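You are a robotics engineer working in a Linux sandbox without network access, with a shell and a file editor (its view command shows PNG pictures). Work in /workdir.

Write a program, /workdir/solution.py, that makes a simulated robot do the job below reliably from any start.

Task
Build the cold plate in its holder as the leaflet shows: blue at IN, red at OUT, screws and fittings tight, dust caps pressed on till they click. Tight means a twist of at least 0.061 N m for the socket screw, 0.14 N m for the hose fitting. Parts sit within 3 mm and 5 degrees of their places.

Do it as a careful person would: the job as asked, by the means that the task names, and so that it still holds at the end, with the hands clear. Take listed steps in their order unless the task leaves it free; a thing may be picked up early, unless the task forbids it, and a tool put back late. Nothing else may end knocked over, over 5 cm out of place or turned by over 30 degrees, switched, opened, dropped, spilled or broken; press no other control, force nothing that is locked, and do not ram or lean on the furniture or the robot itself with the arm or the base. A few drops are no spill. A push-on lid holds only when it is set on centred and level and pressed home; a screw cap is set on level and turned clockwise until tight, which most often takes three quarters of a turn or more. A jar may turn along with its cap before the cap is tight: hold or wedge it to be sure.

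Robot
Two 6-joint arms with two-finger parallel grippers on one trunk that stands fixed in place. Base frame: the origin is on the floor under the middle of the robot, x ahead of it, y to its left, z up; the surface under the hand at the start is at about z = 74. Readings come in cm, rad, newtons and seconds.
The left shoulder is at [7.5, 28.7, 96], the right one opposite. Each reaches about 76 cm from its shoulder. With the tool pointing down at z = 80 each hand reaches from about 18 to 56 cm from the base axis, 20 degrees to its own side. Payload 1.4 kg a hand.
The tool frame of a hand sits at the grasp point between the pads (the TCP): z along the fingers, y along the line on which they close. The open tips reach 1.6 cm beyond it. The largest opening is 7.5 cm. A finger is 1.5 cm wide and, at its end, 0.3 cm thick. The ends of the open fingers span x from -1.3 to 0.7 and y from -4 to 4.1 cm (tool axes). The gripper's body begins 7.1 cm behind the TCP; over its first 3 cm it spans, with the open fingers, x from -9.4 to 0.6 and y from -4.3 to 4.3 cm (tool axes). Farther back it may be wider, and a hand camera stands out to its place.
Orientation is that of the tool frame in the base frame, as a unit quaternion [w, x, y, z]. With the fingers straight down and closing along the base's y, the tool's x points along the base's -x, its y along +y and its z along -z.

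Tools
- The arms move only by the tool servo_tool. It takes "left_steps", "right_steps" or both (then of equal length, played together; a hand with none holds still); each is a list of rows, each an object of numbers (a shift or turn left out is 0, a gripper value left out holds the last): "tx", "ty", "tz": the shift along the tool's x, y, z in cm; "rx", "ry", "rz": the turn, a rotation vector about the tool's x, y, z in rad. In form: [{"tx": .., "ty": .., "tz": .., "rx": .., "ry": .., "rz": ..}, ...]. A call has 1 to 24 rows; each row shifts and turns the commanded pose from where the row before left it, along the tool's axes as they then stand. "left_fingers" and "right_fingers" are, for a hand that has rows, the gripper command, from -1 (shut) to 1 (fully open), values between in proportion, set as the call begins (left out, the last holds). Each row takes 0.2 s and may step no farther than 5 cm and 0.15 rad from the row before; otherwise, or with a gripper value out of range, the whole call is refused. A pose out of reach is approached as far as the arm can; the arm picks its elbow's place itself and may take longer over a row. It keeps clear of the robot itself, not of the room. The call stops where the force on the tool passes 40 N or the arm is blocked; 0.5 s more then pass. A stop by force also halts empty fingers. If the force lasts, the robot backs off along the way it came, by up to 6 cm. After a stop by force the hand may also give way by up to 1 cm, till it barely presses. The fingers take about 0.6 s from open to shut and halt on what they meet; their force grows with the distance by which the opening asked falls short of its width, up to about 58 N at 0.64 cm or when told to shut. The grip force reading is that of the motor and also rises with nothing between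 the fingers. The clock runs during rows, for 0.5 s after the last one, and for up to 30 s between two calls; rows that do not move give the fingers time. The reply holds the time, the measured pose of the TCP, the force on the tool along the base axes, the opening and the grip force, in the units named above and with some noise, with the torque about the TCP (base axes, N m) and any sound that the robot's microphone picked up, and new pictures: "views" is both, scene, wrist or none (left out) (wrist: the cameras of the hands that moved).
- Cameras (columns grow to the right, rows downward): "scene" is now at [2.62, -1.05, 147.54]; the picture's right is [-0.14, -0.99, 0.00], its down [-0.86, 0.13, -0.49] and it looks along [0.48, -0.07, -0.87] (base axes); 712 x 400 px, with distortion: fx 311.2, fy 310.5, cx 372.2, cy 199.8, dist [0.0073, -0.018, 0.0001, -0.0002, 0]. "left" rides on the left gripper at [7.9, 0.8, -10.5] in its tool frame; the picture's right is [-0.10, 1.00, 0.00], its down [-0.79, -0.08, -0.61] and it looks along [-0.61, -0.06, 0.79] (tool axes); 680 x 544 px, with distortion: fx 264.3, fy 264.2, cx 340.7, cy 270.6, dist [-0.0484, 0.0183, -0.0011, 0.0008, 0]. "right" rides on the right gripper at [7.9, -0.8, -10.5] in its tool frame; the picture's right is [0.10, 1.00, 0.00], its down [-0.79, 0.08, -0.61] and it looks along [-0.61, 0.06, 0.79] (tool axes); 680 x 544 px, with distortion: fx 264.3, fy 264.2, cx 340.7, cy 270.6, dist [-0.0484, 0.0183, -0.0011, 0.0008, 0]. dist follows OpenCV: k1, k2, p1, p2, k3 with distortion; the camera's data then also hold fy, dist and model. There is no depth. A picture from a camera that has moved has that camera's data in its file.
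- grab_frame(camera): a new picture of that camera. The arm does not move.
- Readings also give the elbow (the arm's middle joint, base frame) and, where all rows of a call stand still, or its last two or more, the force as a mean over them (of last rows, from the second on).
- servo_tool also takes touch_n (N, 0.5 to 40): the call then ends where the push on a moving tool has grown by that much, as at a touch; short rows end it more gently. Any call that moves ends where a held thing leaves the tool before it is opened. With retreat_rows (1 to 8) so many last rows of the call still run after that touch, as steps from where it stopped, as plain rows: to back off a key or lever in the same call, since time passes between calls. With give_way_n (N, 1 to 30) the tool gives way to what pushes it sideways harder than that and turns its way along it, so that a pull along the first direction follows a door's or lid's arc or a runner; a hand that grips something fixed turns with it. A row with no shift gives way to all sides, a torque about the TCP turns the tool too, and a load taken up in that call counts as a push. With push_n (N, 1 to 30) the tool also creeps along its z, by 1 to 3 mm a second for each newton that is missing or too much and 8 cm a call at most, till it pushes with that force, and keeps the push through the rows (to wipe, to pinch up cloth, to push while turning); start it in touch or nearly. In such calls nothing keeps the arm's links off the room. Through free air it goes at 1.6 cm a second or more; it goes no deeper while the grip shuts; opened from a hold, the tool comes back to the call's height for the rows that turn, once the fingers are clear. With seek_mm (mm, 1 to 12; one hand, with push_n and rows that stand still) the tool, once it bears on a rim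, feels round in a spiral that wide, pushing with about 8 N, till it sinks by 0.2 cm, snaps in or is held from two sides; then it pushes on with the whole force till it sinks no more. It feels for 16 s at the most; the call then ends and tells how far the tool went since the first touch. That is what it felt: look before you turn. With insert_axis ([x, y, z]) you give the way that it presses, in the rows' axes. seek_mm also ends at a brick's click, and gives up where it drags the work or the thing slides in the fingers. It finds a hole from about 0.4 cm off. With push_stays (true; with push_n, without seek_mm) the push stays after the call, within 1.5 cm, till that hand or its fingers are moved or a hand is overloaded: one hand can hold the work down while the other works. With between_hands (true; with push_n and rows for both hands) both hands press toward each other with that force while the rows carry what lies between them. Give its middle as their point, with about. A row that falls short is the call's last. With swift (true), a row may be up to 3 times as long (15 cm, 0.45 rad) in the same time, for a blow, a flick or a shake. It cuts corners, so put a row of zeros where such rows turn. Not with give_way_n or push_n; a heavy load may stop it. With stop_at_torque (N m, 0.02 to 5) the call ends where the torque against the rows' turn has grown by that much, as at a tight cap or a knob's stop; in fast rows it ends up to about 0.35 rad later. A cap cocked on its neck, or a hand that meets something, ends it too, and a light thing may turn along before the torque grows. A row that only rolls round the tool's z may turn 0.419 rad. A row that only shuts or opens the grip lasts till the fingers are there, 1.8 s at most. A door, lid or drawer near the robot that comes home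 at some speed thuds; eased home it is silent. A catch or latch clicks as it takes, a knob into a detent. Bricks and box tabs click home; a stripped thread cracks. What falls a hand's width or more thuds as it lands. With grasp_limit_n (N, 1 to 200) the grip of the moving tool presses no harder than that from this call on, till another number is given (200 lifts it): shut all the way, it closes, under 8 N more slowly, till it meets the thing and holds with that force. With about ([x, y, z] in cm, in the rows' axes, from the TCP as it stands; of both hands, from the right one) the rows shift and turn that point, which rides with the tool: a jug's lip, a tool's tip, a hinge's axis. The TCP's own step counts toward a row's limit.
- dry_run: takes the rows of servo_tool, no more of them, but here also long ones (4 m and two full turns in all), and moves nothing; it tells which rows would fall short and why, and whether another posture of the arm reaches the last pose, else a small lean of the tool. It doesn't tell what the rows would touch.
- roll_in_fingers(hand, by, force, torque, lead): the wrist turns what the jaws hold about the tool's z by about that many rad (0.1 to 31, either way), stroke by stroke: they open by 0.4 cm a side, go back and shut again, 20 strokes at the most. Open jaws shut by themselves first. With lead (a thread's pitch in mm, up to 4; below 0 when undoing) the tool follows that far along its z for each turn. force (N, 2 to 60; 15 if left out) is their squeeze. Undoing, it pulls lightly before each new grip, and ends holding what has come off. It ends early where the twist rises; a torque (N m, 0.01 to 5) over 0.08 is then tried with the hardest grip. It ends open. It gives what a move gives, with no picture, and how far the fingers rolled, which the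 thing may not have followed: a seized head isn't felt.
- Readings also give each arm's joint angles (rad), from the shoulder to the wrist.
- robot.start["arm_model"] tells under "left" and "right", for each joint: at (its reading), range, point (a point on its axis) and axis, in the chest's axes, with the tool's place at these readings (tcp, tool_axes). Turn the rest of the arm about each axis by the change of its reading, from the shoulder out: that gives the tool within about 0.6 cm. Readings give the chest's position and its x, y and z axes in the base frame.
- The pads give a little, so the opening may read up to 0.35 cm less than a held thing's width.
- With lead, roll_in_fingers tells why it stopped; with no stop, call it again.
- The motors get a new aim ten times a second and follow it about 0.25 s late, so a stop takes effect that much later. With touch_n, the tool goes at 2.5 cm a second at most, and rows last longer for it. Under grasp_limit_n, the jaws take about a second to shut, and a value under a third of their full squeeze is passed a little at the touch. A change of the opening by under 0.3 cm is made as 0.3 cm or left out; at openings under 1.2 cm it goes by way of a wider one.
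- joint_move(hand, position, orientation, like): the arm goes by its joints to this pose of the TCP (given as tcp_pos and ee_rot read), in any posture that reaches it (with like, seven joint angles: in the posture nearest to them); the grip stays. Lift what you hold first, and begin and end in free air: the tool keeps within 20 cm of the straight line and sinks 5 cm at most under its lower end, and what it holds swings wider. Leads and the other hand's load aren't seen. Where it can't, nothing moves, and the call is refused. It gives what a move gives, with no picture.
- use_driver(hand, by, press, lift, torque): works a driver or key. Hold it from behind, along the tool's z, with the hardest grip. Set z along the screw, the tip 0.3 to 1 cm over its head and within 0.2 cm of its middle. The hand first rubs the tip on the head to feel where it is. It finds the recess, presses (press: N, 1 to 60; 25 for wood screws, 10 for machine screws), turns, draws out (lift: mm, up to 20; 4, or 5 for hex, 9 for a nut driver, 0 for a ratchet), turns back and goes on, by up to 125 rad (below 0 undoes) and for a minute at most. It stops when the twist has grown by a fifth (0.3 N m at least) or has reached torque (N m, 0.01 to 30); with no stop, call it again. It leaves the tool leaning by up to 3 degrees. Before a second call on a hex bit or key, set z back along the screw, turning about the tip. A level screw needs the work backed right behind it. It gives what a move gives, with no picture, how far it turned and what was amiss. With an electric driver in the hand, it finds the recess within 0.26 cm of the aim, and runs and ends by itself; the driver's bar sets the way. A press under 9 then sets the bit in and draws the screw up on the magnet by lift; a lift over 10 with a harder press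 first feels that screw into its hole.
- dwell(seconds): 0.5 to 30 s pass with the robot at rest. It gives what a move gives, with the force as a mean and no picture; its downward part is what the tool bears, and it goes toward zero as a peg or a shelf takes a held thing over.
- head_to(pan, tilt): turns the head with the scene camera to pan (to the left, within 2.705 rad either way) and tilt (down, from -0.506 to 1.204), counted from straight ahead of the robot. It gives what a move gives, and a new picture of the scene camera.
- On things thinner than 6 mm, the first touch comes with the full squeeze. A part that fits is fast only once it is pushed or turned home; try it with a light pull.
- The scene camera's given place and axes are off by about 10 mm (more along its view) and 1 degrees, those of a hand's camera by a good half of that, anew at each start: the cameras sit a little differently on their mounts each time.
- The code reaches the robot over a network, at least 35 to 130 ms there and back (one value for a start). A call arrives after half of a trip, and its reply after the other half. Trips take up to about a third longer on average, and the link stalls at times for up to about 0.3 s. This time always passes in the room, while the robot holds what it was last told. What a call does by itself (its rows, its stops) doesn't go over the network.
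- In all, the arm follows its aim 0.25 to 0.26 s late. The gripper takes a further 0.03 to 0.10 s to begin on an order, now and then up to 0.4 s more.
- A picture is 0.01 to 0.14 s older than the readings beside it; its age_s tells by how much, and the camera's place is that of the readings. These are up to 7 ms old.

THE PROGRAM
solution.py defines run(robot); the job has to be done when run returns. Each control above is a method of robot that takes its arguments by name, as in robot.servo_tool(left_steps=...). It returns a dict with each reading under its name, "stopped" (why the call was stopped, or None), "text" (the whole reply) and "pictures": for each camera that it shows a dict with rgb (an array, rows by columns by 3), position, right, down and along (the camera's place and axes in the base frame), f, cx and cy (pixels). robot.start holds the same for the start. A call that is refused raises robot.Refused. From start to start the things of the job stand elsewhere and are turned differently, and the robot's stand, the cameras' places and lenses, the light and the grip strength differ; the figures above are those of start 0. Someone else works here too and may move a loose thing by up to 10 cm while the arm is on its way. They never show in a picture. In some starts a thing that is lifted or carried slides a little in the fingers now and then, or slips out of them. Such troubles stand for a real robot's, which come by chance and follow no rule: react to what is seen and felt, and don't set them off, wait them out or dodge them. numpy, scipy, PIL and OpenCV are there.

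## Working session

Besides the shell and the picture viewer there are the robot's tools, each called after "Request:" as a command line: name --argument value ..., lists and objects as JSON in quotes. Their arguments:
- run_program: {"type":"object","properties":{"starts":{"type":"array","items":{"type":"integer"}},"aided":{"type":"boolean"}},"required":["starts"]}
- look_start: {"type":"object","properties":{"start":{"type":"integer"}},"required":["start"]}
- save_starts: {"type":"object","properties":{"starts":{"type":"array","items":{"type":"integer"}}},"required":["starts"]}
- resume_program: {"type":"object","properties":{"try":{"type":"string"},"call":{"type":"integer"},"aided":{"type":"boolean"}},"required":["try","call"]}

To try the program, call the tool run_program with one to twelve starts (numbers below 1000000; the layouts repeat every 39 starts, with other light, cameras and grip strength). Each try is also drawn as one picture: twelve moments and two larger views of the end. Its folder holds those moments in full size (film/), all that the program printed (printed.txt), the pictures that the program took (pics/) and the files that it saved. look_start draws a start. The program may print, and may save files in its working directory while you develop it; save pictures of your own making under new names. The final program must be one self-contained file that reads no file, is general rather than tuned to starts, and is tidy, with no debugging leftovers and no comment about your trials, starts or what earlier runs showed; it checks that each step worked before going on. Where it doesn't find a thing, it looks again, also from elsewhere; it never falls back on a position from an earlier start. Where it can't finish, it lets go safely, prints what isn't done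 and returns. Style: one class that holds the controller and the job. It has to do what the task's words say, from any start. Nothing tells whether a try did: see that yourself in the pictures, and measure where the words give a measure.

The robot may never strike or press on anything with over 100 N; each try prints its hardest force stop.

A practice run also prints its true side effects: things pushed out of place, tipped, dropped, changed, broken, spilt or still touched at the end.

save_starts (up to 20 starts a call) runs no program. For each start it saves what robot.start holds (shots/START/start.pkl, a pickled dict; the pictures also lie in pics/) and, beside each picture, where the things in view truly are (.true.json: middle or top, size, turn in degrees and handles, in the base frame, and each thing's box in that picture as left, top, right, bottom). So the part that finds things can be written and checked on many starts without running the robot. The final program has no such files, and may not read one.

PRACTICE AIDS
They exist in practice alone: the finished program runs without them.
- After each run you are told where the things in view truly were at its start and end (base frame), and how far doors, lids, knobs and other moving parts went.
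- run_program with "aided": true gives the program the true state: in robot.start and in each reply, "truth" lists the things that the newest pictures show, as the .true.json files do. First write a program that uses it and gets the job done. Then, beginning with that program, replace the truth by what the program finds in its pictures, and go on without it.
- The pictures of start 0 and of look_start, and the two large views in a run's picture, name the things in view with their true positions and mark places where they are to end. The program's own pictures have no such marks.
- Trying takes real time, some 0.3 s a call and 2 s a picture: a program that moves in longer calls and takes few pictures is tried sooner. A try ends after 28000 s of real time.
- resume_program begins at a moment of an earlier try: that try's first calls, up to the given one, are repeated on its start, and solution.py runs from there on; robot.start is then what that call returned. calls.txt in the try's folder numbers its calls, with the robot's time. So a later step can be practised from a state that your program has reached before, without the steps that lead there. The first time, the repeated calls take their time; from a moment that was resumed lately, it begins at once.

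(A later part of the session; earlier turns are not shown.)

```bash
cd /workdir && mkdir -p dev && cat > dev/tab.py <<'E'
import json,pickle
for s in range(40):
    seen={}
    for c in ['scene','right','left']:
        d=json.load(open(f'shots/{s}/pics/000_{c}.true.json'))
        for t in d['things']:
            seen[(t['name'],tuple(t.get('centre',t.get('top',[]))))]=t
    out=[]
    ab={'copper base plate':'B','skived fin insert':'F','fibre gasket':'G','manifold block':'M','socket screw':'S','hose fitting':'H','dust cap':'C','hex driver':'D'}
    for (n,c),t in sorted(seen.items()):
        if n not in ab: continue
        out.append(f"{ab.get(n,n)}({c[0]:.0f},{c[1]:.0f},{c[2]-74:.1f}|{t['yaw']:.0f},{t['tilt']})")
    print(s,' '.join(out), set(n for n,c in seen if n not in ab))
E
python3 dev/tab.py; python3 -c "import cv2,scipy,numpy,PIL;print(cv2.__version__,scipy.__version__,numpy.__version__,PIL.__version__)"; python3 -c "import torch"; python3 -c "import matplotlib"; python3 -c "import sklearn"; python3 -c "import numba"; which gcc g++ cc clang
```

```text
0 B(48,17,0.9|105,0) C(48,-26,0.7|72,90) C(57,-12,0.7|34,90) G(36,16,1.8|-90,0) D(45,-34,6.9|-90,2) H(31,-8,1.1|-97,90) H(52,-28,1.1|-105,90) M(51,32,0.8|-135,0) F(34,3,0.6|-160,0) F(57,15,0.6|40,0) S(31,-13,0.3|-146,85) S(31,-36,0.3|-134,85) S(32,-19,0.3|124,85) S(34,-32,0.3|-61,85) set()
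1 B(51,19,0.9|-6,0) C(55,-11,0.7|86,90) C(58,-10,0.7|162,90) G(36,21,1.8|-90,0) D(45,-29,6.9|-90,2) H(44,-13,2.3|-90,0) H(49,-24,1.1|84,90) M(41,42,0.8|-107,0) F(36,32,0.6|-1,0) F(37,7,0.6|173,0) S(31,-7,0.3|-64,85) S(36,-5,0.3|-147,84) S(38,-14,0.3|-101,85) S(41,-34,0.3|-141,84) {'fansink leaflet'}
2 B(42,26,0.9|132,0) C(50,-10,0.7|-48,90) C(61,10,0.7|97,90) G(32,26,1.8|-90,0) D(40,-24,6.9|-90,2) H(38,-8,2.3|-90,0) H(42,-9,1.1|132,90) M(31,42,0.8|34,0) F(31,8,0.6|50,0) F(46,-19,0.6|-176,0) S(26,9,0.3|48,85) S(28,2,0.3|-169,85) S(34,0,0.3|169,85) S(41,-18,0.3|-174,85) {'cold plate leaflet', 'fansink leaflet'}
3 B(39,14,0.9|-55,0) C(38,-26,1.0|-106,0) C(50,4,0.7|71,90) G(26,16,1.8|-90,0) D(35,-34,6.9|-90,2) H(26,-3,1.1|154,90) H(46,-24,1.1|-72,90) M(29,32,0.8|53,0) F(28,6,0.6|164,0) F(42,-16,0.6|111,0) S(21,-5,0.3|-173,85) S(26,-27,0.6|-75,97) S(28,-22,0.3|-95,85) S(30,-29,0.3|148,85) {'cold plate leaflet', 'fansink leaflet'}
4 B(53,28,0.9|-98,0) C(55,-3,0.7|-114,90) C(61,-12,0.7|92,90) G(42,26,1.8|-90,0) D(50,-24,6.9|-90,2) H(53,-18,1.1|-134,90) H(57,-9,1.1|96,90) M(54,48,0.8|173,0) F(38,38,0.6|53,0) F(38,-23,0.6|-77,0) S(34,-16,0.3|-62,85) S(38,-9,0.3|79,85) S(42,2,0.3|156,85) S(44,-10,0.3|-120,85) {'cold plate leaflet'}
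5 B(58,22,0.9|-105,0) C(61,-22,0.7|-52,90) C(64,-17,0.7|-145,90) G(46,21,1.8|-90,0) D(55,-29,6.9|-90,2) H(44,-1,1.1|172,90) H(49,-30,1.1|98,90) M(49,36,0.8|-81,0) F(47,11,0.6|-163,0) F(61,-10,0.6|0,0) S(40,0,0.3|144,85) S(41,-25,0.3|159,85) S(46,-14,1.7|-90,0) S(50,-25,0.3|-127,85) set()
6 B(40,11,0.9|-82,0) C(30,-34,0.7|100,90) C(43,-25,0.7|-123,90) G(26,11,1.8|-90,0) D(35,-39,6.9|-90,2) H(31,-17,1.5|69,44) H(37,-32,1.1|-117,90) M(39,32,0.8|-156,0) F(21,13,0.6|123,0) F(26,-9,0.6|80,0) S(19,-20,0.3|-118,84) S(19,-10,0.3|151,85) S(23,-25,0.3|112,85) S(29,-15,0.3|-65,85) {'cold plate leaflet', 'fansink leaflet'}
7 B(47,17,0.9|11,0) C(46,-22,1.0|-79,0) C(53,-5,0.7|-85,90) G(32,21,1.8|-90,0) D(40,-29,6.9|-90,2) H(38,-17,2.3|-90,0) H(44,-14,1.1|131,90) M(50,48,0.8|-154,0) F(35,-27,0.6|178,0) F(51,-10,0.6|121,0) S(28,-12,0.3|170,85) S(29,-0,0.3|169,85) S(33,-20,0.3|-103,85) S(34,4,0.3|-159,85) {'cold plate leaflet', 'fansink leaflet'}
8 B(51,30,0.9|-98,0) C(54,-7,0.7|116,90) C(62,5,0.7|-122,90) G(42,26,1.8|-90,0) D(50,-24,6.9|-90,2) H(41,6,1.1|-20,90) H(56,-13,1.1|156,90) M(52,47,0.8|-88,0) F(41,44,0.6|-27,0) F(47,17,0.6|69,0) S(40,13,0.3|-170,85) S(40,-12,1.7|-90,0) S(45,-23,0.3|-157,85) S(48,-8,1.7|18,0) {'cold plate leaflet'}
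9 B(53,15,0.9|-67,0) C(57,-16,0.7|78,90) C(57,-28,0.7|28,90) G(36,16,1.8|-90,0) D(45,-34,6.9|-90,2) H(50,-16,1.1|150,90) H(56,-21,1.1|178,90) M(56,32,0.8|72,0) F(39,1,0.6|-93,0) F(58,4,0.6|-170,0) S(31,-27,0.3|-151,84) S(38,-8,0.3|-158,85) S(39,-34,0.3|-173,85) S(52,-26,0.3|-102,85) {'fansink leaflet'}
10 B(51,25,0.9|-86,0) C(53,-14,0.7|-69,90) C(60,-14,0.7|-9,90) G(42,21,1.8|-90,0) D(50,-29,6.9|-90,2) H(54,5,1.9|-65,90) H(56,-24,1.1|-122,90) M(60,26,0.8|88,0) F(36,21,0.6|-29,0) F(63,10,0.6|-150,0) S(38,2,0.3|-111,85) S(43,-16,0.3|-124,85) S(44,-6,0.3|-140,85) S(45,2,0.3|40,84) set()
11 B(52,22,0.9|115,0) C(54,-18,0.7|-156,90) C(60,-9,0.7|117,90) G(42,21,1.8|-90,0) D(50,-29,6.9|-90,2) H(48,-17,2.3|-90,0) H(54,-4,1.9|-14,90) M(49,41,0.8|30,0) F(43,4,0.6|76,0) F(65,12,0.6|26,0) S(35,-9,0.3|-116,84) S(36,-12,0.3|-110,85) S(38,-4,0.3|-147,85) S(38,2,0.3|-91,85) set()
12 B(48,31,0.9|101,0) C(50,-9,0.7|-162,90) C(55,-4,0.7|162,90) G(36,31,1.8|-90,0) D(45,-19,6.9|-90,2) H(40,-4,1.1|-138,90) H(49,-14,1.1|93,90) M(44,47,0.8|-161,0) F(30,20,0.6|-71,0) F(36,19,0.6|-90,0) S(30,-1,0.3|177,85) S(30,5,0.3|165,85) S(32,-13,0.3|-104,85) S(37,10,0.3|164,85) {'cold plate leaflet'}
13 B(41,16,0.9|3,0) C(50,-11,0.7|-66,90) C(52,-22,0.7|-29,90) G(32,21,1.8|-90,0) D(40,-29,6.9|-90,2) H(44,-12,1.1|164,90) H(47,-18,1.1|-98,90) M(43,37,0.8|-171,0) F(28,0,0.6|7,0) F(55,4,0.6|78,0) S(25,-7,0.3|156,85) S(26,-15,0.3|-143,85) S(30,-25,0.3|-107,85) S(34,-7,0.3|-60,85) {'cold plate leaflet', 'fansink leaflet'}
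14 B(43,6,0.9|152,0) C(48,-27,0.7|171,90) C(51,-20,0.7|97,90) G(32,11,1.8|-90,0) D(40,-39,6.9|-90,2) H(37,-18,1.0|-29,114) H(46,-22,1.1|-110,90) M(42,24,0.8|-107,0) F(32,-10,0.6|-139,0) F(34,-36,0.6|60,0) S(26,-23,0.3|-133,85) S(28,-17,0.3|170,85) S(35,-20,0.3|174,85) S(42,-33,0.3|75,84) {'fansink leaflet'}
15 B(48,17,0.9|119,0) C(52,-16,0.7|68,90) C(57,-20,0.7|-56,90) G(36,16,1.8|-90,0) D(45,-34,6.9|-90,2) H(32,-10,1.1|-71,90) H(40,-34,1.1|-116,90) M(58,33,0.8|82,0) F(35,-4,0.6|115,0) F(59,1,0.6|179,0) S(32,-39,0.3|-81,85) S(32,-27,0.3|-89,85) S(37,-23,0.3|133,84) S(38,-20,0.3|106,84) set()
16 B(54,26,0.9|-93,0) C(62,-4,0.7|178,90) G(42,26,1.8|-90,0) D(50,-24,6.9|-90,2) H(38,-0,1.1|-166,90) H(61,-8,1.1|-16,90) M(51,43,0.8|-11,0) F(35,5,0.6|-48,0) F(44,5,0.6|10,0) S(35,-9,0.3|156,85) S(36,-24,0.3|165,85) S(43,-11,0.3|174,85) S(45,-2,0.3|159,85) set()
17 B(46,34,0.9|-90,0) C(54,-14,0.7|147,90) C(55,-6,0.7|-83,90) G(36,31,1.8|-90,0) D(45,-19,6.9|-90,2) H(31,-16,1.1|-176,90) H(44,-3,2.3|-90,0) M(36,51,0.8|19,0) F(33,6,0.6|-113,0) F(38,11,0.6|-143,0) S(28,4,0.3|-113,84) S(30,-1,0.3|-166,85) S(31,-8,0.3|169,85) S(37,6,0.3|-113,84) {'cold plate leaflet'}
18 B(37,19,0.9|-124,0) C(44,-20,0.7|-72,90) C(48,-12,0.7|-176,90) G(26,16,1.8|-90,0) D(35,-34,6.9|-90,2) H(39,-22,1.1|60,90) H(40,-15,1.1|-125,90) M(37,37,0.8|121,0) F(21,1,0.6|-35,0) F(27,5,0.6|-53,0) S(21,-25,0.3|143,85) S(22,-18,0.3|-166,85) S(29,-2,0.3|103,85) S(41,-37,0.3|-128,84) {'cold plate leaflet', 'fansink leaflet'}
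19 B(39,25,0.9|-94,0) C(47,-18,0.7|105,90) C(48,1,0.7|29,90) G(26,26,1.8|-90,0) D(35,-24,6.9|-90,2) H(38,-7,1.1|-10,90) H(38,-16,1.0|66,113) M(32,43,0.8|-47,0) F(22,-21,0.6|41,0) F(24,-1,0.6|67,0) S(26,-8,1.7|-90,0) S(27,-21,0.3|-56,85) S(30,-10,0.3|-156,85) S(31,-28,0.3|-168,85) {'cold plate leaflet', 'fansink leaflet'}
20 B(47,27,0.9|-1,0) C(47,1,0.7|-35,90) C(48,-3,0.7|-27,90) G(32,31,1.8|-90,0) D(40,-19,6.9|-90,2) H(32,-15,1.1|10,90) H(41,-1,1.4|13,69) M(48,44,0.8|126,0) F(46,-13,0.6|65,0) F(47,57,0.6|61,0) S(24,-2,0.3|-109,85) S(25,-11,0.3|147,85) S(33,12,0.3|137,84) S(33,-6,0.3|-136,84) {'cold plate leaflet'}
21 B(52,27,0.9|-80,0) C(57,-13,0.7|-126,90) C(57,0,0.7|-15,90) G(36,26,1.8|-90,0) D(45,-24,6.9|-90,2) H(52,-6,1.1|63,90) H(53,-18,1.1|84,90) M(40,46,0.8|-49,0) F(33,9,0.6|131,0) F(43,36,0.6|-13,0) S(36,-6,1.7|-10,0) S(36,0,0.3|-112,85) S(37,-18,0.3|-39,85) S(37,5,0.3|-108,85) {'cold plate leaflet', 'fansink leaflet'}
22 B(54,24,0.9|-83,0) C(59,-12,0.7|-34,90) C(61,-21,0.7|163,90) G(46,21,1.8|-90,0) D(55,-29,6.9|-90,2) H(49,-12,1.1|152,90) H(51,-17,1.1|180,90) M(54,41,0.8|-50,0) F(46,2,0.6|125,0) F(67,-11,0.6|45,0) S(38,3,0.3|-120,85) S(41,-2,0.3|178,85) S(43,-23,0.3|-119,85) S(46,-28,0.3|-80,85) set()
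23 B(48,27,0.9|-56,0) C(51,-17,0.7|42,90) C(57,-4,0.7|176,90) G(36,26,1.8|-90,0) D(45,-24,6.9|-90,2) H(34,-21,1.0|-49,113) H(45,-3,1.0|101,113) M(44,49,0.8|106,0) F(33,40,0.6|-29,0) F(51,-12,0.6|-134,0) S(33,-6,0.3|-155,85) S(34,2,0.3|151,84) S(41,-28,0.3|-139,85) S(51,-22,0.3|171,85) set()
24 B(55,14,0.9|131,0) C(56,-29,0.7|-6,90) C(57,-20,0.7|149,90) G(42,16,1.8|-90,0) D(50,-34,6.9|-90,2) H(43,-12,1.1|-65,90) H(48,-22,2.3|-90,0) M(50,33,0.8|22,0) F(38,26,0.6|-26,0) F(60,-13,0.6|36,0) S(36,-26,0.3|-51,85) S(37,-4,0.3|-143,85) S(40,-22,1.7|-90,0) S(44,-3,0.3|-137,85) {'cold plate leaflet'}
25 B(58,15,0.9|-137,0) C(61,-13,1.0|-103,0) C(62,-18,0.7|-58,90) G(42,16,1.8|-90,0) D(50,-34,6.9|-90,2) H(52,-18,1.1|62,90) H(56,-30,1.1|43,90) M(59,29,0.8|-96,0) F(39,2,0.6|87,0) F(44,31,0.6|90,0) S(35,-23,0.3|-123,85) S(39,-31,0.3|54,84) S(46,-12,0.3|143,85) S(47,-34,0.3|117,85) set()
26 B(44,25,0.9|-99,0) C(42,-9,0.7|-75,90) C(44,-24,0.7|176,90) G(26,21,1.8|-90,0) D(35,-29,6.9|-90,2) H(39,-14,1.1|66,90) H(44,-14,1.1|77,90) M(33,35,0.8|138,0) F(20,25,0.6|-118,0) F(29,8,0.6|-42,0) S(22,-25,0.3|-127,85) S(27,3,0.3|156,85) S(29,-4,0.3|-49,84) S(29,-21,0.3|-119,85) {'cold plate leaflet', 'fansink leaflet'}
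27 B(57,31,0.9|-87,0) C(48,-7,0.7|121,90) C(57,12,0.7|45,90) G(36,31,1.8|-90,0) D(45,-19,6.9|-90,2) H(49,-13,1.1|4,90) H(51,-2,1.1|37,90) M(49,49,0.8|-103,0) F(38,43,0.6|-132,0) F(56,4,0.6|131,0) S(34,-16,0.3|163,85) S(36,-4,1.7|-90,0) S(38,-3,0.3|-155,85) S(45,-14,0.3|71,85) set()
28 B(53,26,0.9|-89,0) C(44,-28,0.7|-87,90) C(62,-11,0.7|-145,90) G(42,21,1.8|-90,0) D(50,-29,6.9|-90,2) H(52,-12,1.1|32,90) H(56,-18,1.1|38,90) M(63,26,0.8|-77,0) F(42,5,0.6|-114,0) F(46,32,0.6|-102,0) S(36,-21,0.3|-159,85) S(36,-4,0.3|-105,85) S(43,-14,0.3|-146,85) S(43,-11,0.3|55,84) {'cold plate leaflet'}
29 B(40,16,0.9|87,0) C(45,-18,0.7|-82,90) C(48,-24,0.7|47,90) G(32,16,1.8|-90,0) D(40,-34,6.9|-90,2) H(45,-8,1.9|-48,90) H(49,-12,1.1|-176,90) M(44,30,0.8|-122,0) F(31,4,0.6|131,0) F(50,17,0.6|-6,0) S(29,-13,0.6|133,74) S(30,-2,0.3|66,85) S(30,-22,1.7|-90,0) S(45,-31,0.3|-135,85) {'cold plate leaflet', 'fansink leaflet'}
30 B(51,26,0.9|117,0) C(50,-20,0.7|-79,90) C(56,1,0.7|52,90) G(36,26,1.8|-90,0) D(45,-24,6.9|-90,2) H(35,5,1.1|-41,90) H(51,-11,1.1|68,90) M(51,44,0.8|-112,0) F(31,-13,0.6|44,0) F(42,-3,0.6|3,0) S(30,-22,0.3|-147,85) S(36,-8,1.7|-90,0) S(40,-9,0.3|169,85) S(48,-4,0.3|-149,85) set()
31 B(49,18,0.9|145,0) C(50,-22,0.7|143,90) C(57,-16,0.7|23,90) G(36,21,1.8|-90,0) D(45,-29,6.9|-90,2) H(44,-8,1.0|50,113) H(49,-16,1.1|-116,90) M(49,37,0.8|-117,0) F(32,8,0.6|39,0) F(57,-2,0.6|89,0) S(30,-11,0.3|156,85) S(31,-26,0.3|-145,84) S(38,-14,0.3|170,85) S(49,-11,0.3|-131,85) {'cold plate leaflet', 'fansink leaflet'}
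32 B(45,25,0.9|-63,0) C(48,-10,0.7|170,90) C(48,-20,0.7|53,90) G(32,21,1.8|-90,0) D(40,-29,6.9|-90,2) H(34,4,1.1|121,90) H(48,-14,1.1|140,90) M(39,39,0.8|-95,0) F(28,2,0.6|136,0) F(56,6,0.6|65,0) S(26,-18,0.3|140,85) S(34,-2,0.3|-100,85) S(35,-7,0.3|-117,85) S(42,-8,0.3|166,85) {'cold plate leaflet', 'fansink leaflet'}
33 B(56,11,0.9|50,0) C(60,-33,0.7|-90,90) C(62,-19,0.7|146,90) G(42,11,1.8|-90,0) D(50,-39,6.9|-90,2) H(53,-34,1.1|141,90) H(55,-21,1.1|76,90) M(49,28,0.8|-148,0) F(40,-13,0.6|-44,0) F(61,-10,0.6|176,0) S(34,-15,0.3|78,85) S(36,-26,0.3|43,84) S(46,-18,0.3|-86,85) S(55,-28,0.3|114,85) set()
34 B(48,18,0.9|-112,0) C(51,-29,0.7|78,90) C(51,-14,0.7|165,90) G(32,16,1.8|-90,0) D(40,-34,6.9|-90,2) H(35,-26,1.1|-37,90) H(35,-8,1.1|156,90) M(32,32,0.8|-156,0) F(27,-31,0.6|134,0) F(45,-15,0.6|-32,0) S(24,-6,0.3|-108,84) S(31,-7,0.3|-166,85) S(34,-4,0.3|160,85) S(42,-28,0.3|179,84) {'cold plate leaflet'}
35 B(51,19,0.9|19,0) C(51,-14,0.7|109,90) C(56,-10,0.7|55,90) G(36,16,1.8|-90,0) D(45,-34,6.9|-90,2) H(41,-28,1.1|82,90) H(44,-13,1.0|-21,114) M(44,38,0.8|-156,0) F(34,-4,0.6|131,0) F(47,10,0.6|166,0) S(30,-11,0.3|-162,85) S(30,-19,0.3|-31,85) S(36,-9,0.3|-138,84) S(38,-34,0.3|169,85) {'fansink leaflet'}
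36 B(59,35,0.9|66,0) C(61,1,0.7|177,90) C(67,-2,0.7|-11,90) G(46,31,1.8|-90,0) D(55,-19,6.9|-90,2) H(52,15,1.1|118,85) H(53,2,1.1|56,90) M(49,54,0.8|171,0) F(45,17,0.6|138,0) F(66,6,0.6|-21,0) S(40,14,0.3|131,85) S(46,-6,1.7|-90,0) S(46,11,0.3|-145,84) S(49,-7,0.3|168,85) set()
37 B(58,20,0.9|-100,0) C(58,-29,0.7|155,90) C(61,-8,0.7|93,90) G(42,21,1.8|-90,0) D(50,-29,6.9|-90,2) H(40,-4,1.1|-124,90) H(61,-20,1.1|-8,90) M(50,42,0.8|160,0) F(36,-9,0.6|-172,0) F(49,22,0.6|-2,0) S(35,-5,0.3|-106,85) S(43,1,0.3|-85,85) S(53,-11,0.3|-105,85) S(54,-21,0.3|-173,85) set()
38 B(52,24,0.9|-109,0) C(61,-15,0.7|42,90) C(63,-5,0.7|128,90) G(42,21,1.8|-90,0) D(50,-29,6.9|-90,2) H(43,-2,1.1|74,90) H(54,-13,1.1|41,90) M(56,40,0.8|38,0) F(34,16,0.6|86,0) F(61,21,0.6|-17,0) S(35,-9,0.3|176,85) S(38,3,0.3|139,84) S(46,-7,0.3|146,85) S(54,-20,0.3|-179,85) set()
39 B(48,17,0.9|105,0) C(48,-26,0.7|72,90) C(57,-12,0.7|34,90) G(36,16,1.8|-90,0) D(45,-34,6.9|-90,2) H(31,-8,1.1|-97,90) H(52,-28,1.1|-105,90) M(51,32,0.8|-135,0) F(34,3,0.6|-160,0) F(57,15,0.6|40,0) S(31,-13,0.3|-146,85) S(31,-36,0.3|-134,85) S(32,-19,0.3|124,85) S(34,-32,0.3|-61,85) {'fansink leaflet'}
4.12.0 1.16.1 2.3.5 12.3.0Traceback (most recent call last):
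  File "<string>", line 1, in <module>
    import torch
ModuleNotFoundError: No module named 'torch'
Traceback (most recent call last):
  File "<string>", line 1, in <module>
    import matplotlib
ModuleNotFoundError: No module named 'matplotlib'
Traceback (most recent call last):
  File "<string>", line 1, in <module>
    import sklearn
ModuleNotFoundError: No module named 'sklearn'
Traceback (most recent call last):
  File "<string>", line 1, in <module>
    import numba
ModuleNotFoundError: No module named 'numba'
which: no gcc in (/usr/local/sbin:/usr/local/bin:/usr/sbin:/usr/bin:/sbin:/bin)
which: no g++ in (/usr/local/sbin:/usr/local/bin:/usr/sbin:/usr/bin:/sbin:/bin)
which: no cc in (/usr/local/sbin:/usr/local/bin:/usr/sbin:/usr/bin:/sbin:/bin)
which: no clang in (/usr/local/sbin:/usr/local/bin:/usr/sbin:/usr/bin:/sbin:/bin)
```

```bash
cd /workdir && cat > dev/lib0.py <<'E'
import numpy as np, cv2, json, os, time, pickle
from scipy.spatial.transform import Rotation as Rot

def q2R(q): return Rot.from_quat([q[1],q[2],q[3],q[0]]).as_matrix()
def R2q(R):
    q=Rot.from_matrix(R).as_quat(); return [float(q[3]),float(q[0]),float(q[1]),float(q[2])]
def rv(v): return Rot.from_rotvec(v).as_matrix()
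def lg(R): return Rot.from_matrix(R).as_rotvec()
DOWN=np.diag([-1.,1,-1])
def down(yaw=0,pitch=0,roll=0):
    return rv([0,0,np.radians(yaw)])@DOWN@rv([0,np.radians(pitch),0])@rv([np.radians(roll),0,0])
class B:
    def __init__(s,robot):
        s.r=robot; s.last=robot.start
    def pose(s,h): return np.array(s.last[h+'_tcp_pos']),q2R(s.last[h+'_ee_rot'])
    def call(s,name,**k):
        o=getattr(s.r,name)(**k)
        if 'left_tcp_pos' in o or 'right_tcp_pos' in o: s.last={**s.last,**o}
        return o
    def rows(s,p0,R0,p1,R1,step=3,turn=.12):
        w=lg(R0.T@R1); n=int(max(1,np.ceil(np.linalg.norm(p1-p0)/step),np.ceil(np.linalg.norm(w)/turn)))
        out=[]
        for i in range(n):
            Ri=R0@rv(w*i/n); t=Ri.T@(p1-p0)/n
            out.append(dict(zip(['tx','ty','tz','rx','ry','rz'],map(float,[*t,*(w/n)]))))
        return out
    def move(s,h,p,R,step=3,**k):
        p0,R0=s.pose(h); rows=s.rows(p0,R0,np.array(p,float),R,step)
        for i in range(0,len(rows),24):
            o=s.call('servo_tool',**{h+'_steps':rows[i:i+24]},**k)
        p1,R1=s.pose(h)
        print('move',h,np.round(p,2),'err',np.round(p1-p,2),np.round(np.degrees(lg(R1@R.T)),2),o['stopped'],o[h+'_wrist_force'],o[h+'_joint angles'])
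        return o
E
cat > dev/e1.py <<'E'
def run(robot):
    b=B(robot)
    print(os.getcwd(), os.listdir('.'))
    print(robot.start.keys())
    print([a for a in dir(robot) if not a.startswith('_')])
    o=b.move('left',[20,45,100],down(40)); print(o['text']); print(o.keys())
    b.move('right',[20,-45,100],down(-40))
    o=b.call('head_to',pan=0.0,tilt=1.0); print(o['text'])
    o=b.call('head_to',pan=0.25,tilt=0.7)
    b.move('left',[42,20,100],down(0,-20))
    o=b.call('grab_frame',camera='left'); print(o['text'], o.keys()); print(o.get('truth'))
    b.move('left',[52,22,92],down(0,-25))
    b.call('grab_frame',camera='left')
    b.move('left',[55,22,100],down(0,-45))
    b.call('grab_frame',camera='left')
    b.move('left',[62,22,100],down(0,-60))
    b.call('grab_frame',camera='left')
    b.move('left',[62,22,92],down(0,-60))
    b.call('grab_frame',camera='left')
E
cat dev/lib0.py dev/e1.py > solution.py
```

```text
(no output)
```

Request:
run_program --starts '[0]' --aided true

```text
start 0: the program ran to its end; ended at 17 s after 14 calls; force stops 0; side effects: none; picture: runs/004_start0/film.png
truly, at the start (base frame, cm): copper base plate middle [48.0, 16.8, 74.9], turned 105.0 degrees; skived fin insert middle [33.9, 3.3, 74.6], turned -160.0 degrees; skived fin insert middle [57.3, 15.0, 74.6], turned 40.0 degrees; fibre gasket middle [36.5, 16.0, 75.8], turned -90.0 degrees; manifold block middle [50.6, 31.5, 74.8], turned -135.0 degrees; socket screw middle [32.5, -18.7, 74.3], turned 124.0 degrees; socket screw middle [30.7, -13.2, 74.3], turned -146.0 degrees; socket screw middle [31.4, -35.5, 74.3], turned -134.0 degrees; socket screw middle [34.0, -32.0, 74.3], turned -61.0 degrees; hose fitting middle [31.4, -7.5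, 75.1], turned -97.0 degrees; dust cap middle [57.3, -12.4, 74.7], turned 34.0 degrees; hose fitting middle [52.5, -28.1, 75.1], turned -105.0 degrees; dust cap middle [48.1, -25.6, 74.7], turned 72.0 degrees; hex driver middle [45.1, -34.1, 80.9], turned -90.0 degrees
truly, at the end (base frame, cm): copper base plate middle [48.0, 16.8, 74.9], turned 105.0 degrees; skived fin insert middle [33.9, 3.3, 74.6], turned -160.0 degrees; skived fin insert middle [57.3, 15.0, 74.6], turned 40.0 degrees; fibre gasket middle [36.5, 16.0, 75.8], turned -90.0 degrees; manifold block middle [50.6, 31.5, 74.8], turned -135.0 degrees; socket screw middle [32.5, -18.7, 74.3], turned 124.0 degrees; socket screw middle [30.7, -13.2, 74.3], turned -146.0 degrees; socket screw middle [31.4, -35.5, 74.3], turned -134.0 degrees; socket screw middle [34.0, -32.0, 74.3], turned -61.0 degrees; hose fitting middle [31.4, -7.5, 75.1], turned -97.0 degrees; dust cap middle [57.3, -12.4, 74.7], turned 34.0 degrees; hose fitting middle [52.5, -28.1, 75.1], turned -105.0 degrees; dust cap middle [48.1, -25.6, 74.7], turned 72.0 degrees; cold plate leaflet middle [73.4, 22.7, 87.3], turned -95.0 degrees; hex driver middle [45.1, -34.1, 80.9], turned -90.0 degrees; server heat sink middle [94.0, 0.0, 77.8], turned 90.0 degrees
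05.0, 'tilt': 0, 'foot_top_z': [74.0, 75.7]}, {'name': 'skived fin insert', 'centre': [33.9, 3.3, 74.6], 'size': [3.2, 2.6, 1.3], 'yaw': -160.0, 'tilt': 0, 'foot_top_z': [74.0, 75.3]}, {'name': 'skived fin insert', 'centre': [57.3, 15.0, 74.6], 'size': [3.2, 2.6, 1.3], 'yaw': 40.0, 'tilt': 0, 'foot_top_z': [74.0, 75.3]}, {'name': 'fibre gasket', 'centre': [36.5, 16.0, 75.8], 'size': [11.2, 5.6, 0.2], 'yaw': -90.0, 'tilt': 0, 'foot_top_z': [75.7, 75.9]}, {'name': 'manifold block', 'centre': [50.6, 31.5, 74.8], 'size': [11.2, 5.6, 1.6], 'yaw': -135.0, 'tilt': 0, 'foot_top_z': [74.0, 75.6]}, {'name': 'socket screw', 'centre': [32.5, -18.7, 74.3], 'size': [0.8, 0.8, 2.7], 'yaw': 124.0, 'tilt': 85, 'foot_top_z': [73.7, 74.9]}, {'name': 'socket screw', 'centre': [30.7, -13.2, 74.3], 'size': [0.8, 0.8, 2.7], 'yaw': -146.0, 'tilt': 85, 'foot_top_z': [73.7, 74.9]}, {'name': 'socket screw', 'centre': [31.4, -35.5, 74.3], 'size': [0.8, 0.8, 2.7], 'yaw': -134.0, 'tilt': 85, 'foot_top_z': [73.7, 74.9]}, {'name': 'socket screw', 'centre': [34.0, -32.0, 74.3], 'size': [0.8, 0.8, 2.7], 'yaw': -61.0, 'tilt': 85, 'foot_top_z': [73.7, 74.9]}, {'name': 'hose fitting', 'centre': [31.4, -7.5, 75.1], 'size': [2.2, 2.2, 3.2], 'yaw': -97.0, 'tilt': 90, 'foot_top_z': [74.0, 76.2]}, {'name': 'dust cap', 'centre': [57.3, -12.4, 74.7], 'size': [1.4, 1.4, 2.0], 'yaw': 34.0, 'tilt': 90, 'foot_top_z': [74.0, 75.4]}, {'name': 'hose fitting', 'centre': [52.5, -28.1, 75.1], 'size': [2.2, 2.2, 3.2], 'yaw': -105.0, 'tilt': 90, 'foot_top_z': [74.0, 76.2]}, {'name': 'dust cap', 'centre': [48.1, -25.6, 74.7], 'size': [1.4, 1.4, 2.0], 'yaw': 72.0, 'tilt': 90, 'foot_top_z': [74.0, 75.4]}, {'name': 'hex driver', 'centre': [45.1, -34.1, 80.9], 'size': [3.2, 2.8, 13.0], 'yaw': -90.0, 'tilt': 2, 'foot_top_z': [74.4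, 87.5]}, {'name': 'cold plate leaflet', 'centre': [73.4, 22.7, 87.3], 'size': [42.0, 19.3, 26.5], 'yaw': -95.0, 'tilt': 0, 'foot_top_z': [74.0, 100.5]}]
move left [52 22 92] err [ 0.05 -0.32  0.31] [ 0.68 -0.18 -0.44] None [-0.4, -1.2, -0.6] [0.195, 0.541, 0.0, 1.375, 0.794, 1.662, 0.166]
move left [ 55  22 100] err [ 0.5  -0.19 -0.51] [-0.59  0.44 -0.37] None [3.8, -1.0, 1.7] [0.192, 0.363, 0.0, 1.485, 0.522, 1.695, 0.141]
move left [ 62  22 100] err [-0.22 -0.08  1.18] [-0.21 -1.18  0.14] None [1.4, -0.1, 1.8] [0.185, 0.415, 0.0, 1.536, 0.131, 1.733, 0.094]
move left [62 22 92] err [0.08 0.27 0.07] [ 0.18 -0.26  0.37] None [-1.3, -0.1, 1.5] [0.176, 0.531, 0.0, 1.726, -0.159, 1.73, 0.089]
```

```bash
cd /workdir && ls -R runs/004_start0 | head -60; cut -c1-600 runs/004_start0/printed.txt; cat runs/004_start0/calls.txt | cut -c1-300
```

```text
runs/004_start0:
calls.txt
film
film.png
pics
printed.txt
solution.py

runs/004_start0/film:
00_0s.png
01_0s.png
02_6s.png
03_6s.png
04_7s.png
05_7s.png
06_8s.png
07_8s.png
08_14s.png
09_14s.png
10_17s.png
11_17s.png

runs/004_start0/pics:
000_left.json
000_left.png
000_right.json
000_right.png
000_scene.json
000_scene.png
004_scene.json
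004_scene.png
005_scene.json
005_scene.png
007_left.json
007_left.png
009_left.json
009_left.png
012_left.json
012_left.png
014_left.json
014_left.png
016_left.json
016_left.png
/workdir/runs/004_start0 ['.link', 'solution.py', 'printed.txt', 'pics']
dict_keys(['stopped', 'text', 'clock', 'left_tcp_pos', 'left_ee_rot', 'left_wrist_force', 'left_ft_torque', 'left_grip_width', 'left_gripper_force', 'left_joint angles', 'left_elbow', 'right_tcp_pos', 'right_ee_rot', 'right_wrist_force', 'right_ft_torque', 'right_grip_width', 'right_gripper_force', 'right_joint angles', 'right_elbow', 'chest position', 'chest axes', 'head pan, tilt', 'truth', 'pictures', 'arm_model'])
['Refused', 'start']
move left [ 20  45 100] err [-0.29 -0.36 -0.04] [-0.09  0.58 -0.12] None [-0.6, -1.1, -0.4] [-0.792, -0.096, 0.0, 1.841, 1.407, 1.578, -0.096]
clock: 3.0
left_tcp_pos: [19.71, 44.64, 99.96]
left_ee_rot: [-0.005, -0.341, 0.94, 0.001]
left_wrist_force: [-0.6, -1.1, -0.4]
left_ft_torque: [-0.02, 0.04, 0.03]
left_grip_width: 7.51
left_gripper_force: 0.0
left_joint angles: [-0.792, -0.096, 0.0, 1.841, 1.407, 1.578, -0.096]
left_elbow: [5.6, 29.6, 122.3]
right_tcp_pos: [29.75, -15.09, 98.29]
right_ee_rot: [0.0, -0.001, 1.0, 0.004]
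right_wrist_force: [0.2, -0.7, -0.1]
right_ft_torque: [0.03, -0.01, 0.03]
right_grip_width: 7.51
right_gripper_force: 0.1
right_joint angles: [0.483, 0.171, 0.0, 1.627, 1.339, 1.564, 0.482]
right_elbow: [11.8, -27.0, 121.99]
left joints allow a turn about the tool's z of: [2.094, -2.269]
chest position: [0.01, -0.01, 96.02]
chest axes: [[1.0, 0.0, 0.0], [0.0, 1.0, 0.0], [0.0, 0.0, 1.0]]
head pan, tilt: [-0.145, 1.061]
dict_keys(['stopped', 'text', 'clock', 'left_tcp_pos', 'left_ee_rot', 'left_wrist_force', 'left_ft_torque', 'left_grip_width', 'left_gripper_force', 'left_joint angles', 'left_elbow', 'right_tcp_pos', 'right_ee_rot', 'right_wrist_force', 'right_ft_torque', 'right_grip_width', 'right_gripper_force', 'right_joint angles', 'right_elbow', "left joints allow a turn about the tool's z of", 'chest position', 'chest axes', 'head pan, tilt', 'truth', 'pictures'])
move right [ 20 -45 100] err [-0.08  0.03 -0.1 ] [-0.18  0.19 -0.13] None [-1.2, 1.5, -1.5] [-0.798, -0.091, 0.0, 1.836, 1.395, 1.576, -0.098]
clock: 7.0
left_tcp_pos: [19.72, 44.66, 99.97]
left_ee_rot: [-0.005, -0.341, 0.94, 0.001]
left_wrist_force: [-1.3, -0.9, -0.4]
left_ft_torque: [0.02, 0.05, 0.0]
left_grip_width: 7.51
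left_gripper_force: 0.1
left_joint angles: [-0.792, -0.096, 0.0, 1.84, 1.407, 1.578, -0.096]
left_elbow: [5.6, 29.6, 122.3]
right_tcp_pos: [19.93, -45.0, 99.9]
right_ee_rot: [0.0, 0.343, 0.939, -0.003]
right_wrist_force: [-1.3, 0.0, -0.2]
right_ft_torque: [-0.03, 0.04, -0.04]
right_grip_width: 7.51
right_gripper_force: 0.1
right_joint angles: [-0.798, -0.091, 0.0, 1.836, 1.393, 1.576, -0.098]
right_elbow: [5.7, -29.71, 122.3]
chest position: [0.01, -0.01, 96.02]
chest axes: [[1.0, 0.0, 0.0], [0.0, 1.0, 0.0], [0.0, 0.0, 1.0]]
head pan, tilt: [0.002, 1.0]
move left [ 42  20 100] err [-0.1   0.57  0.26] [-0.31 -0.17  0.41] None [-5.4, 1.2, -2.0] [0.267, 0.229, 0.0, 1.477, 1.094, 1.66, 0.26]
taken dict_keys(['stopped', 'text', 'taken', 'truth', 'pictures'])
[{'name': 'copper base plate', 'centre': [48.0, 16.8, 74.9], 'size': [11.2, 5.6, 1.8], 'yaw': 105.0, 'tilt': 0, 'foot_top_z': [74.0, 75.7]}, {'name': 'skived fin insert', 'centre': [33.9, 3.3, 74.6], 'size': [3.2, 2.6, 1.3], 'yaw': -160.0, 'tilt': 0, 'foot_top_z': [74.0, 75.3]}, {'name': 'skived fin insert', 'centre': [57.3, 15.0, 74.6], 'size': [3.2, 2.6, 1.3], 'yaw': 40.0, 'tilt': 0, 'foot_top_z': [74.0, 75.3]}, {'name': 'fibre gasket', 'centre': [36.5, 16.0, 75.8], 'size': [11.2, 5.6, 0.2], 'yaw': -90.0, 'tilt': 0, 'foot_top_z': [75.7, 75.9]}, {'name': 'manifold block', 'centre': [50.6, 31.
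move left [52 22 92] err [ 0.05 -0.32  0.31] [ 0.68 -0.18 -0.44] None [-0.4, -1.2, -0.6] [0.195, 0.541, 0.0, 1.375, 0.794, 1.662, 0.166]
move left [ 55  22 100] err [ 0.5  -0.19 -0.51] [-0.59  0.44 -0.37] None [3.8, -1.0, 1.7] [0.192, 0.363, 0.0, 1.485, 0.522, 1.695, 0.141]
move left [ 62  22 100] err [-0.22 -0.08  1.18] [-0.21 -1.18  0.14] None [1.4, -0.1, 1.8] [0.185, 0.415, 0.0, 1.536, 0.131, 1.733, 0.094]
move left [62 22 92] err [0.08 0.27 0.07] [ 0.18 -0.26  0.37] None [-1.3, -0.1, 1.5] [0.176, 0.531, 0.0, 1.726, -0.159, 1.73, 0.089]
1 3.0 s servo_tool
2 5.8 s servo_tool
3 7.0 s head_to
4 8.3 s head_to
5 11.4 s servo_tool
6 11.5 s grab_frame
7 13.1 s servo_tool
8 13.2 s grab_frame
9 14.4 s servo_tool
10 14.5 s grab_frame
11 15.8 s servo_tool
12 15.9 s grab_frame
13 17.3 s servo_tool
14 17.4 s grab_frame
```

View /workdir/runs/004_start0/film.png

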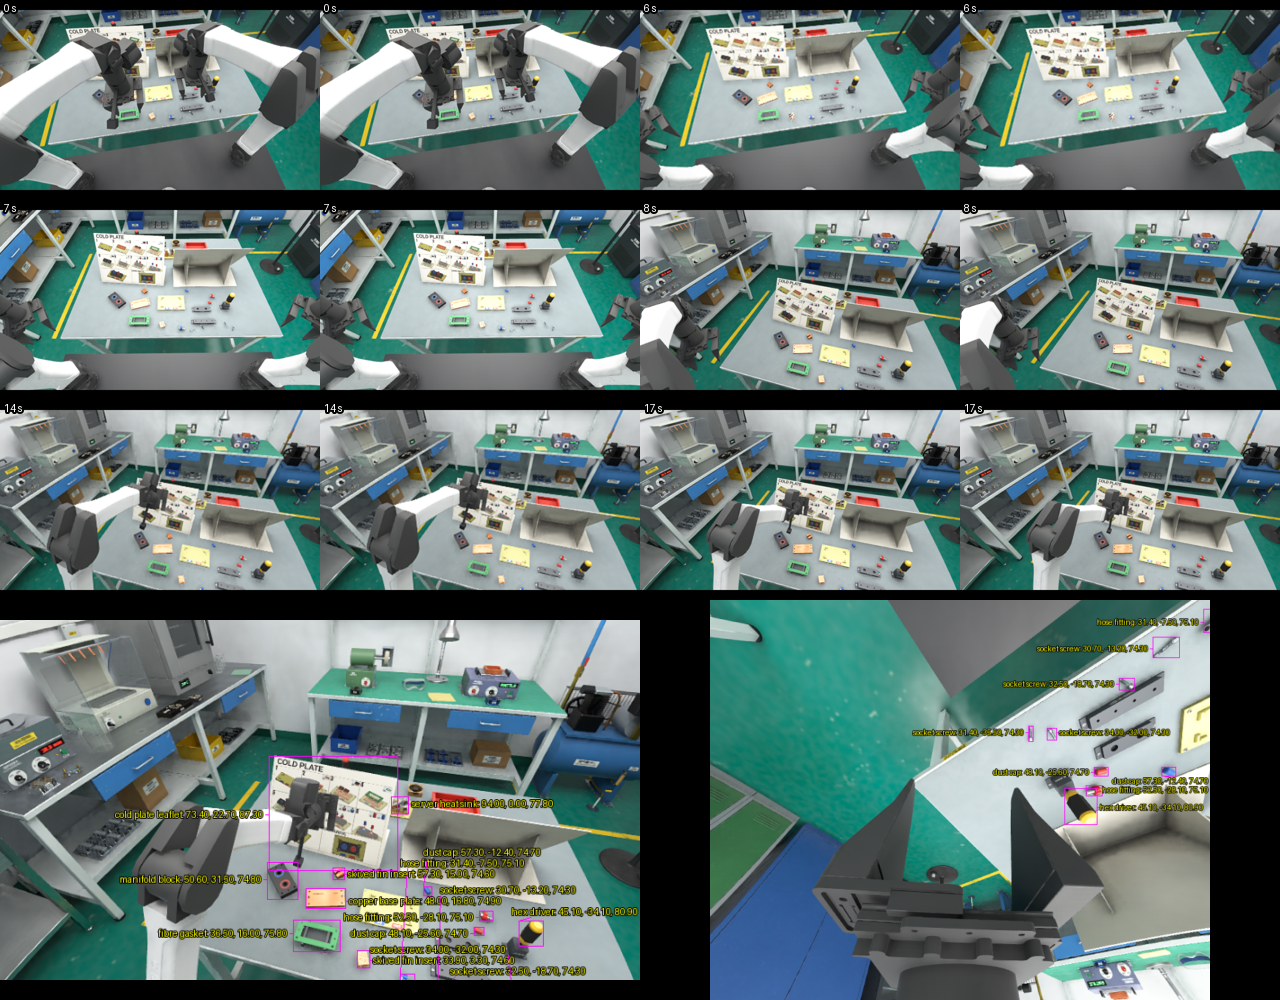

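```bash
cd /workdir && cat > dev/mont.py <<'E'
import sys,cv2,numpy as np
# usage: mont.py out scale cols rot file[:x0,y0,x1,y1]...
out=sys.argv[1]; sc=float(sys.argv[2]); cols=int(sys.argv[3]); rot=int(sys.argv[4])
ims=[]
for a in sys.argv[5:]:
    f,*c=a.split(':'); im=cv2.imread(f)
    if c:
        x0,y0,x1,y1=map(int,c[0].split(',')); im=im[y0:y1,x0:x1]
    if rot: im=im[::-1,::-1]
    im=cv2.resize(im,None,fx=sc,fy=sc,interpolation=cv2.INTER_CUBIC if sc>1 else cv2.INTER_AREA)
    cv2.putText(im,'/'.join(f.split('/')[-3::2])[:-4],(2,12),0,.42,(255,0,255),1)
    ims.append(im)
h=max(i.shape[0] for i in ims); w=max(i.shape[1] for i in ims)
rows=-(-len(ims)//cols); M=np.zeros((rows*h,cols*w,3),np.uint8)
for k,i in enumerate(ims): M[k//cols*h:k//cols*h+i.shape[0],k%cols*w:k%cols*w+i.shape[1]]=i
cv2.imwrite(out,M)
E
P=runs/004_start0/pics; python3 dev/mont.py /tmp/a.png 1.2 2 1 $P/009_left.png $P/012_left.png $P/014_left.png $P/016_left.png;  python3 dev/mont.py /tmp/b.png 3.5 1 0 $P/004_scene.png:180,40,600,300
```

```text
(no output)
```

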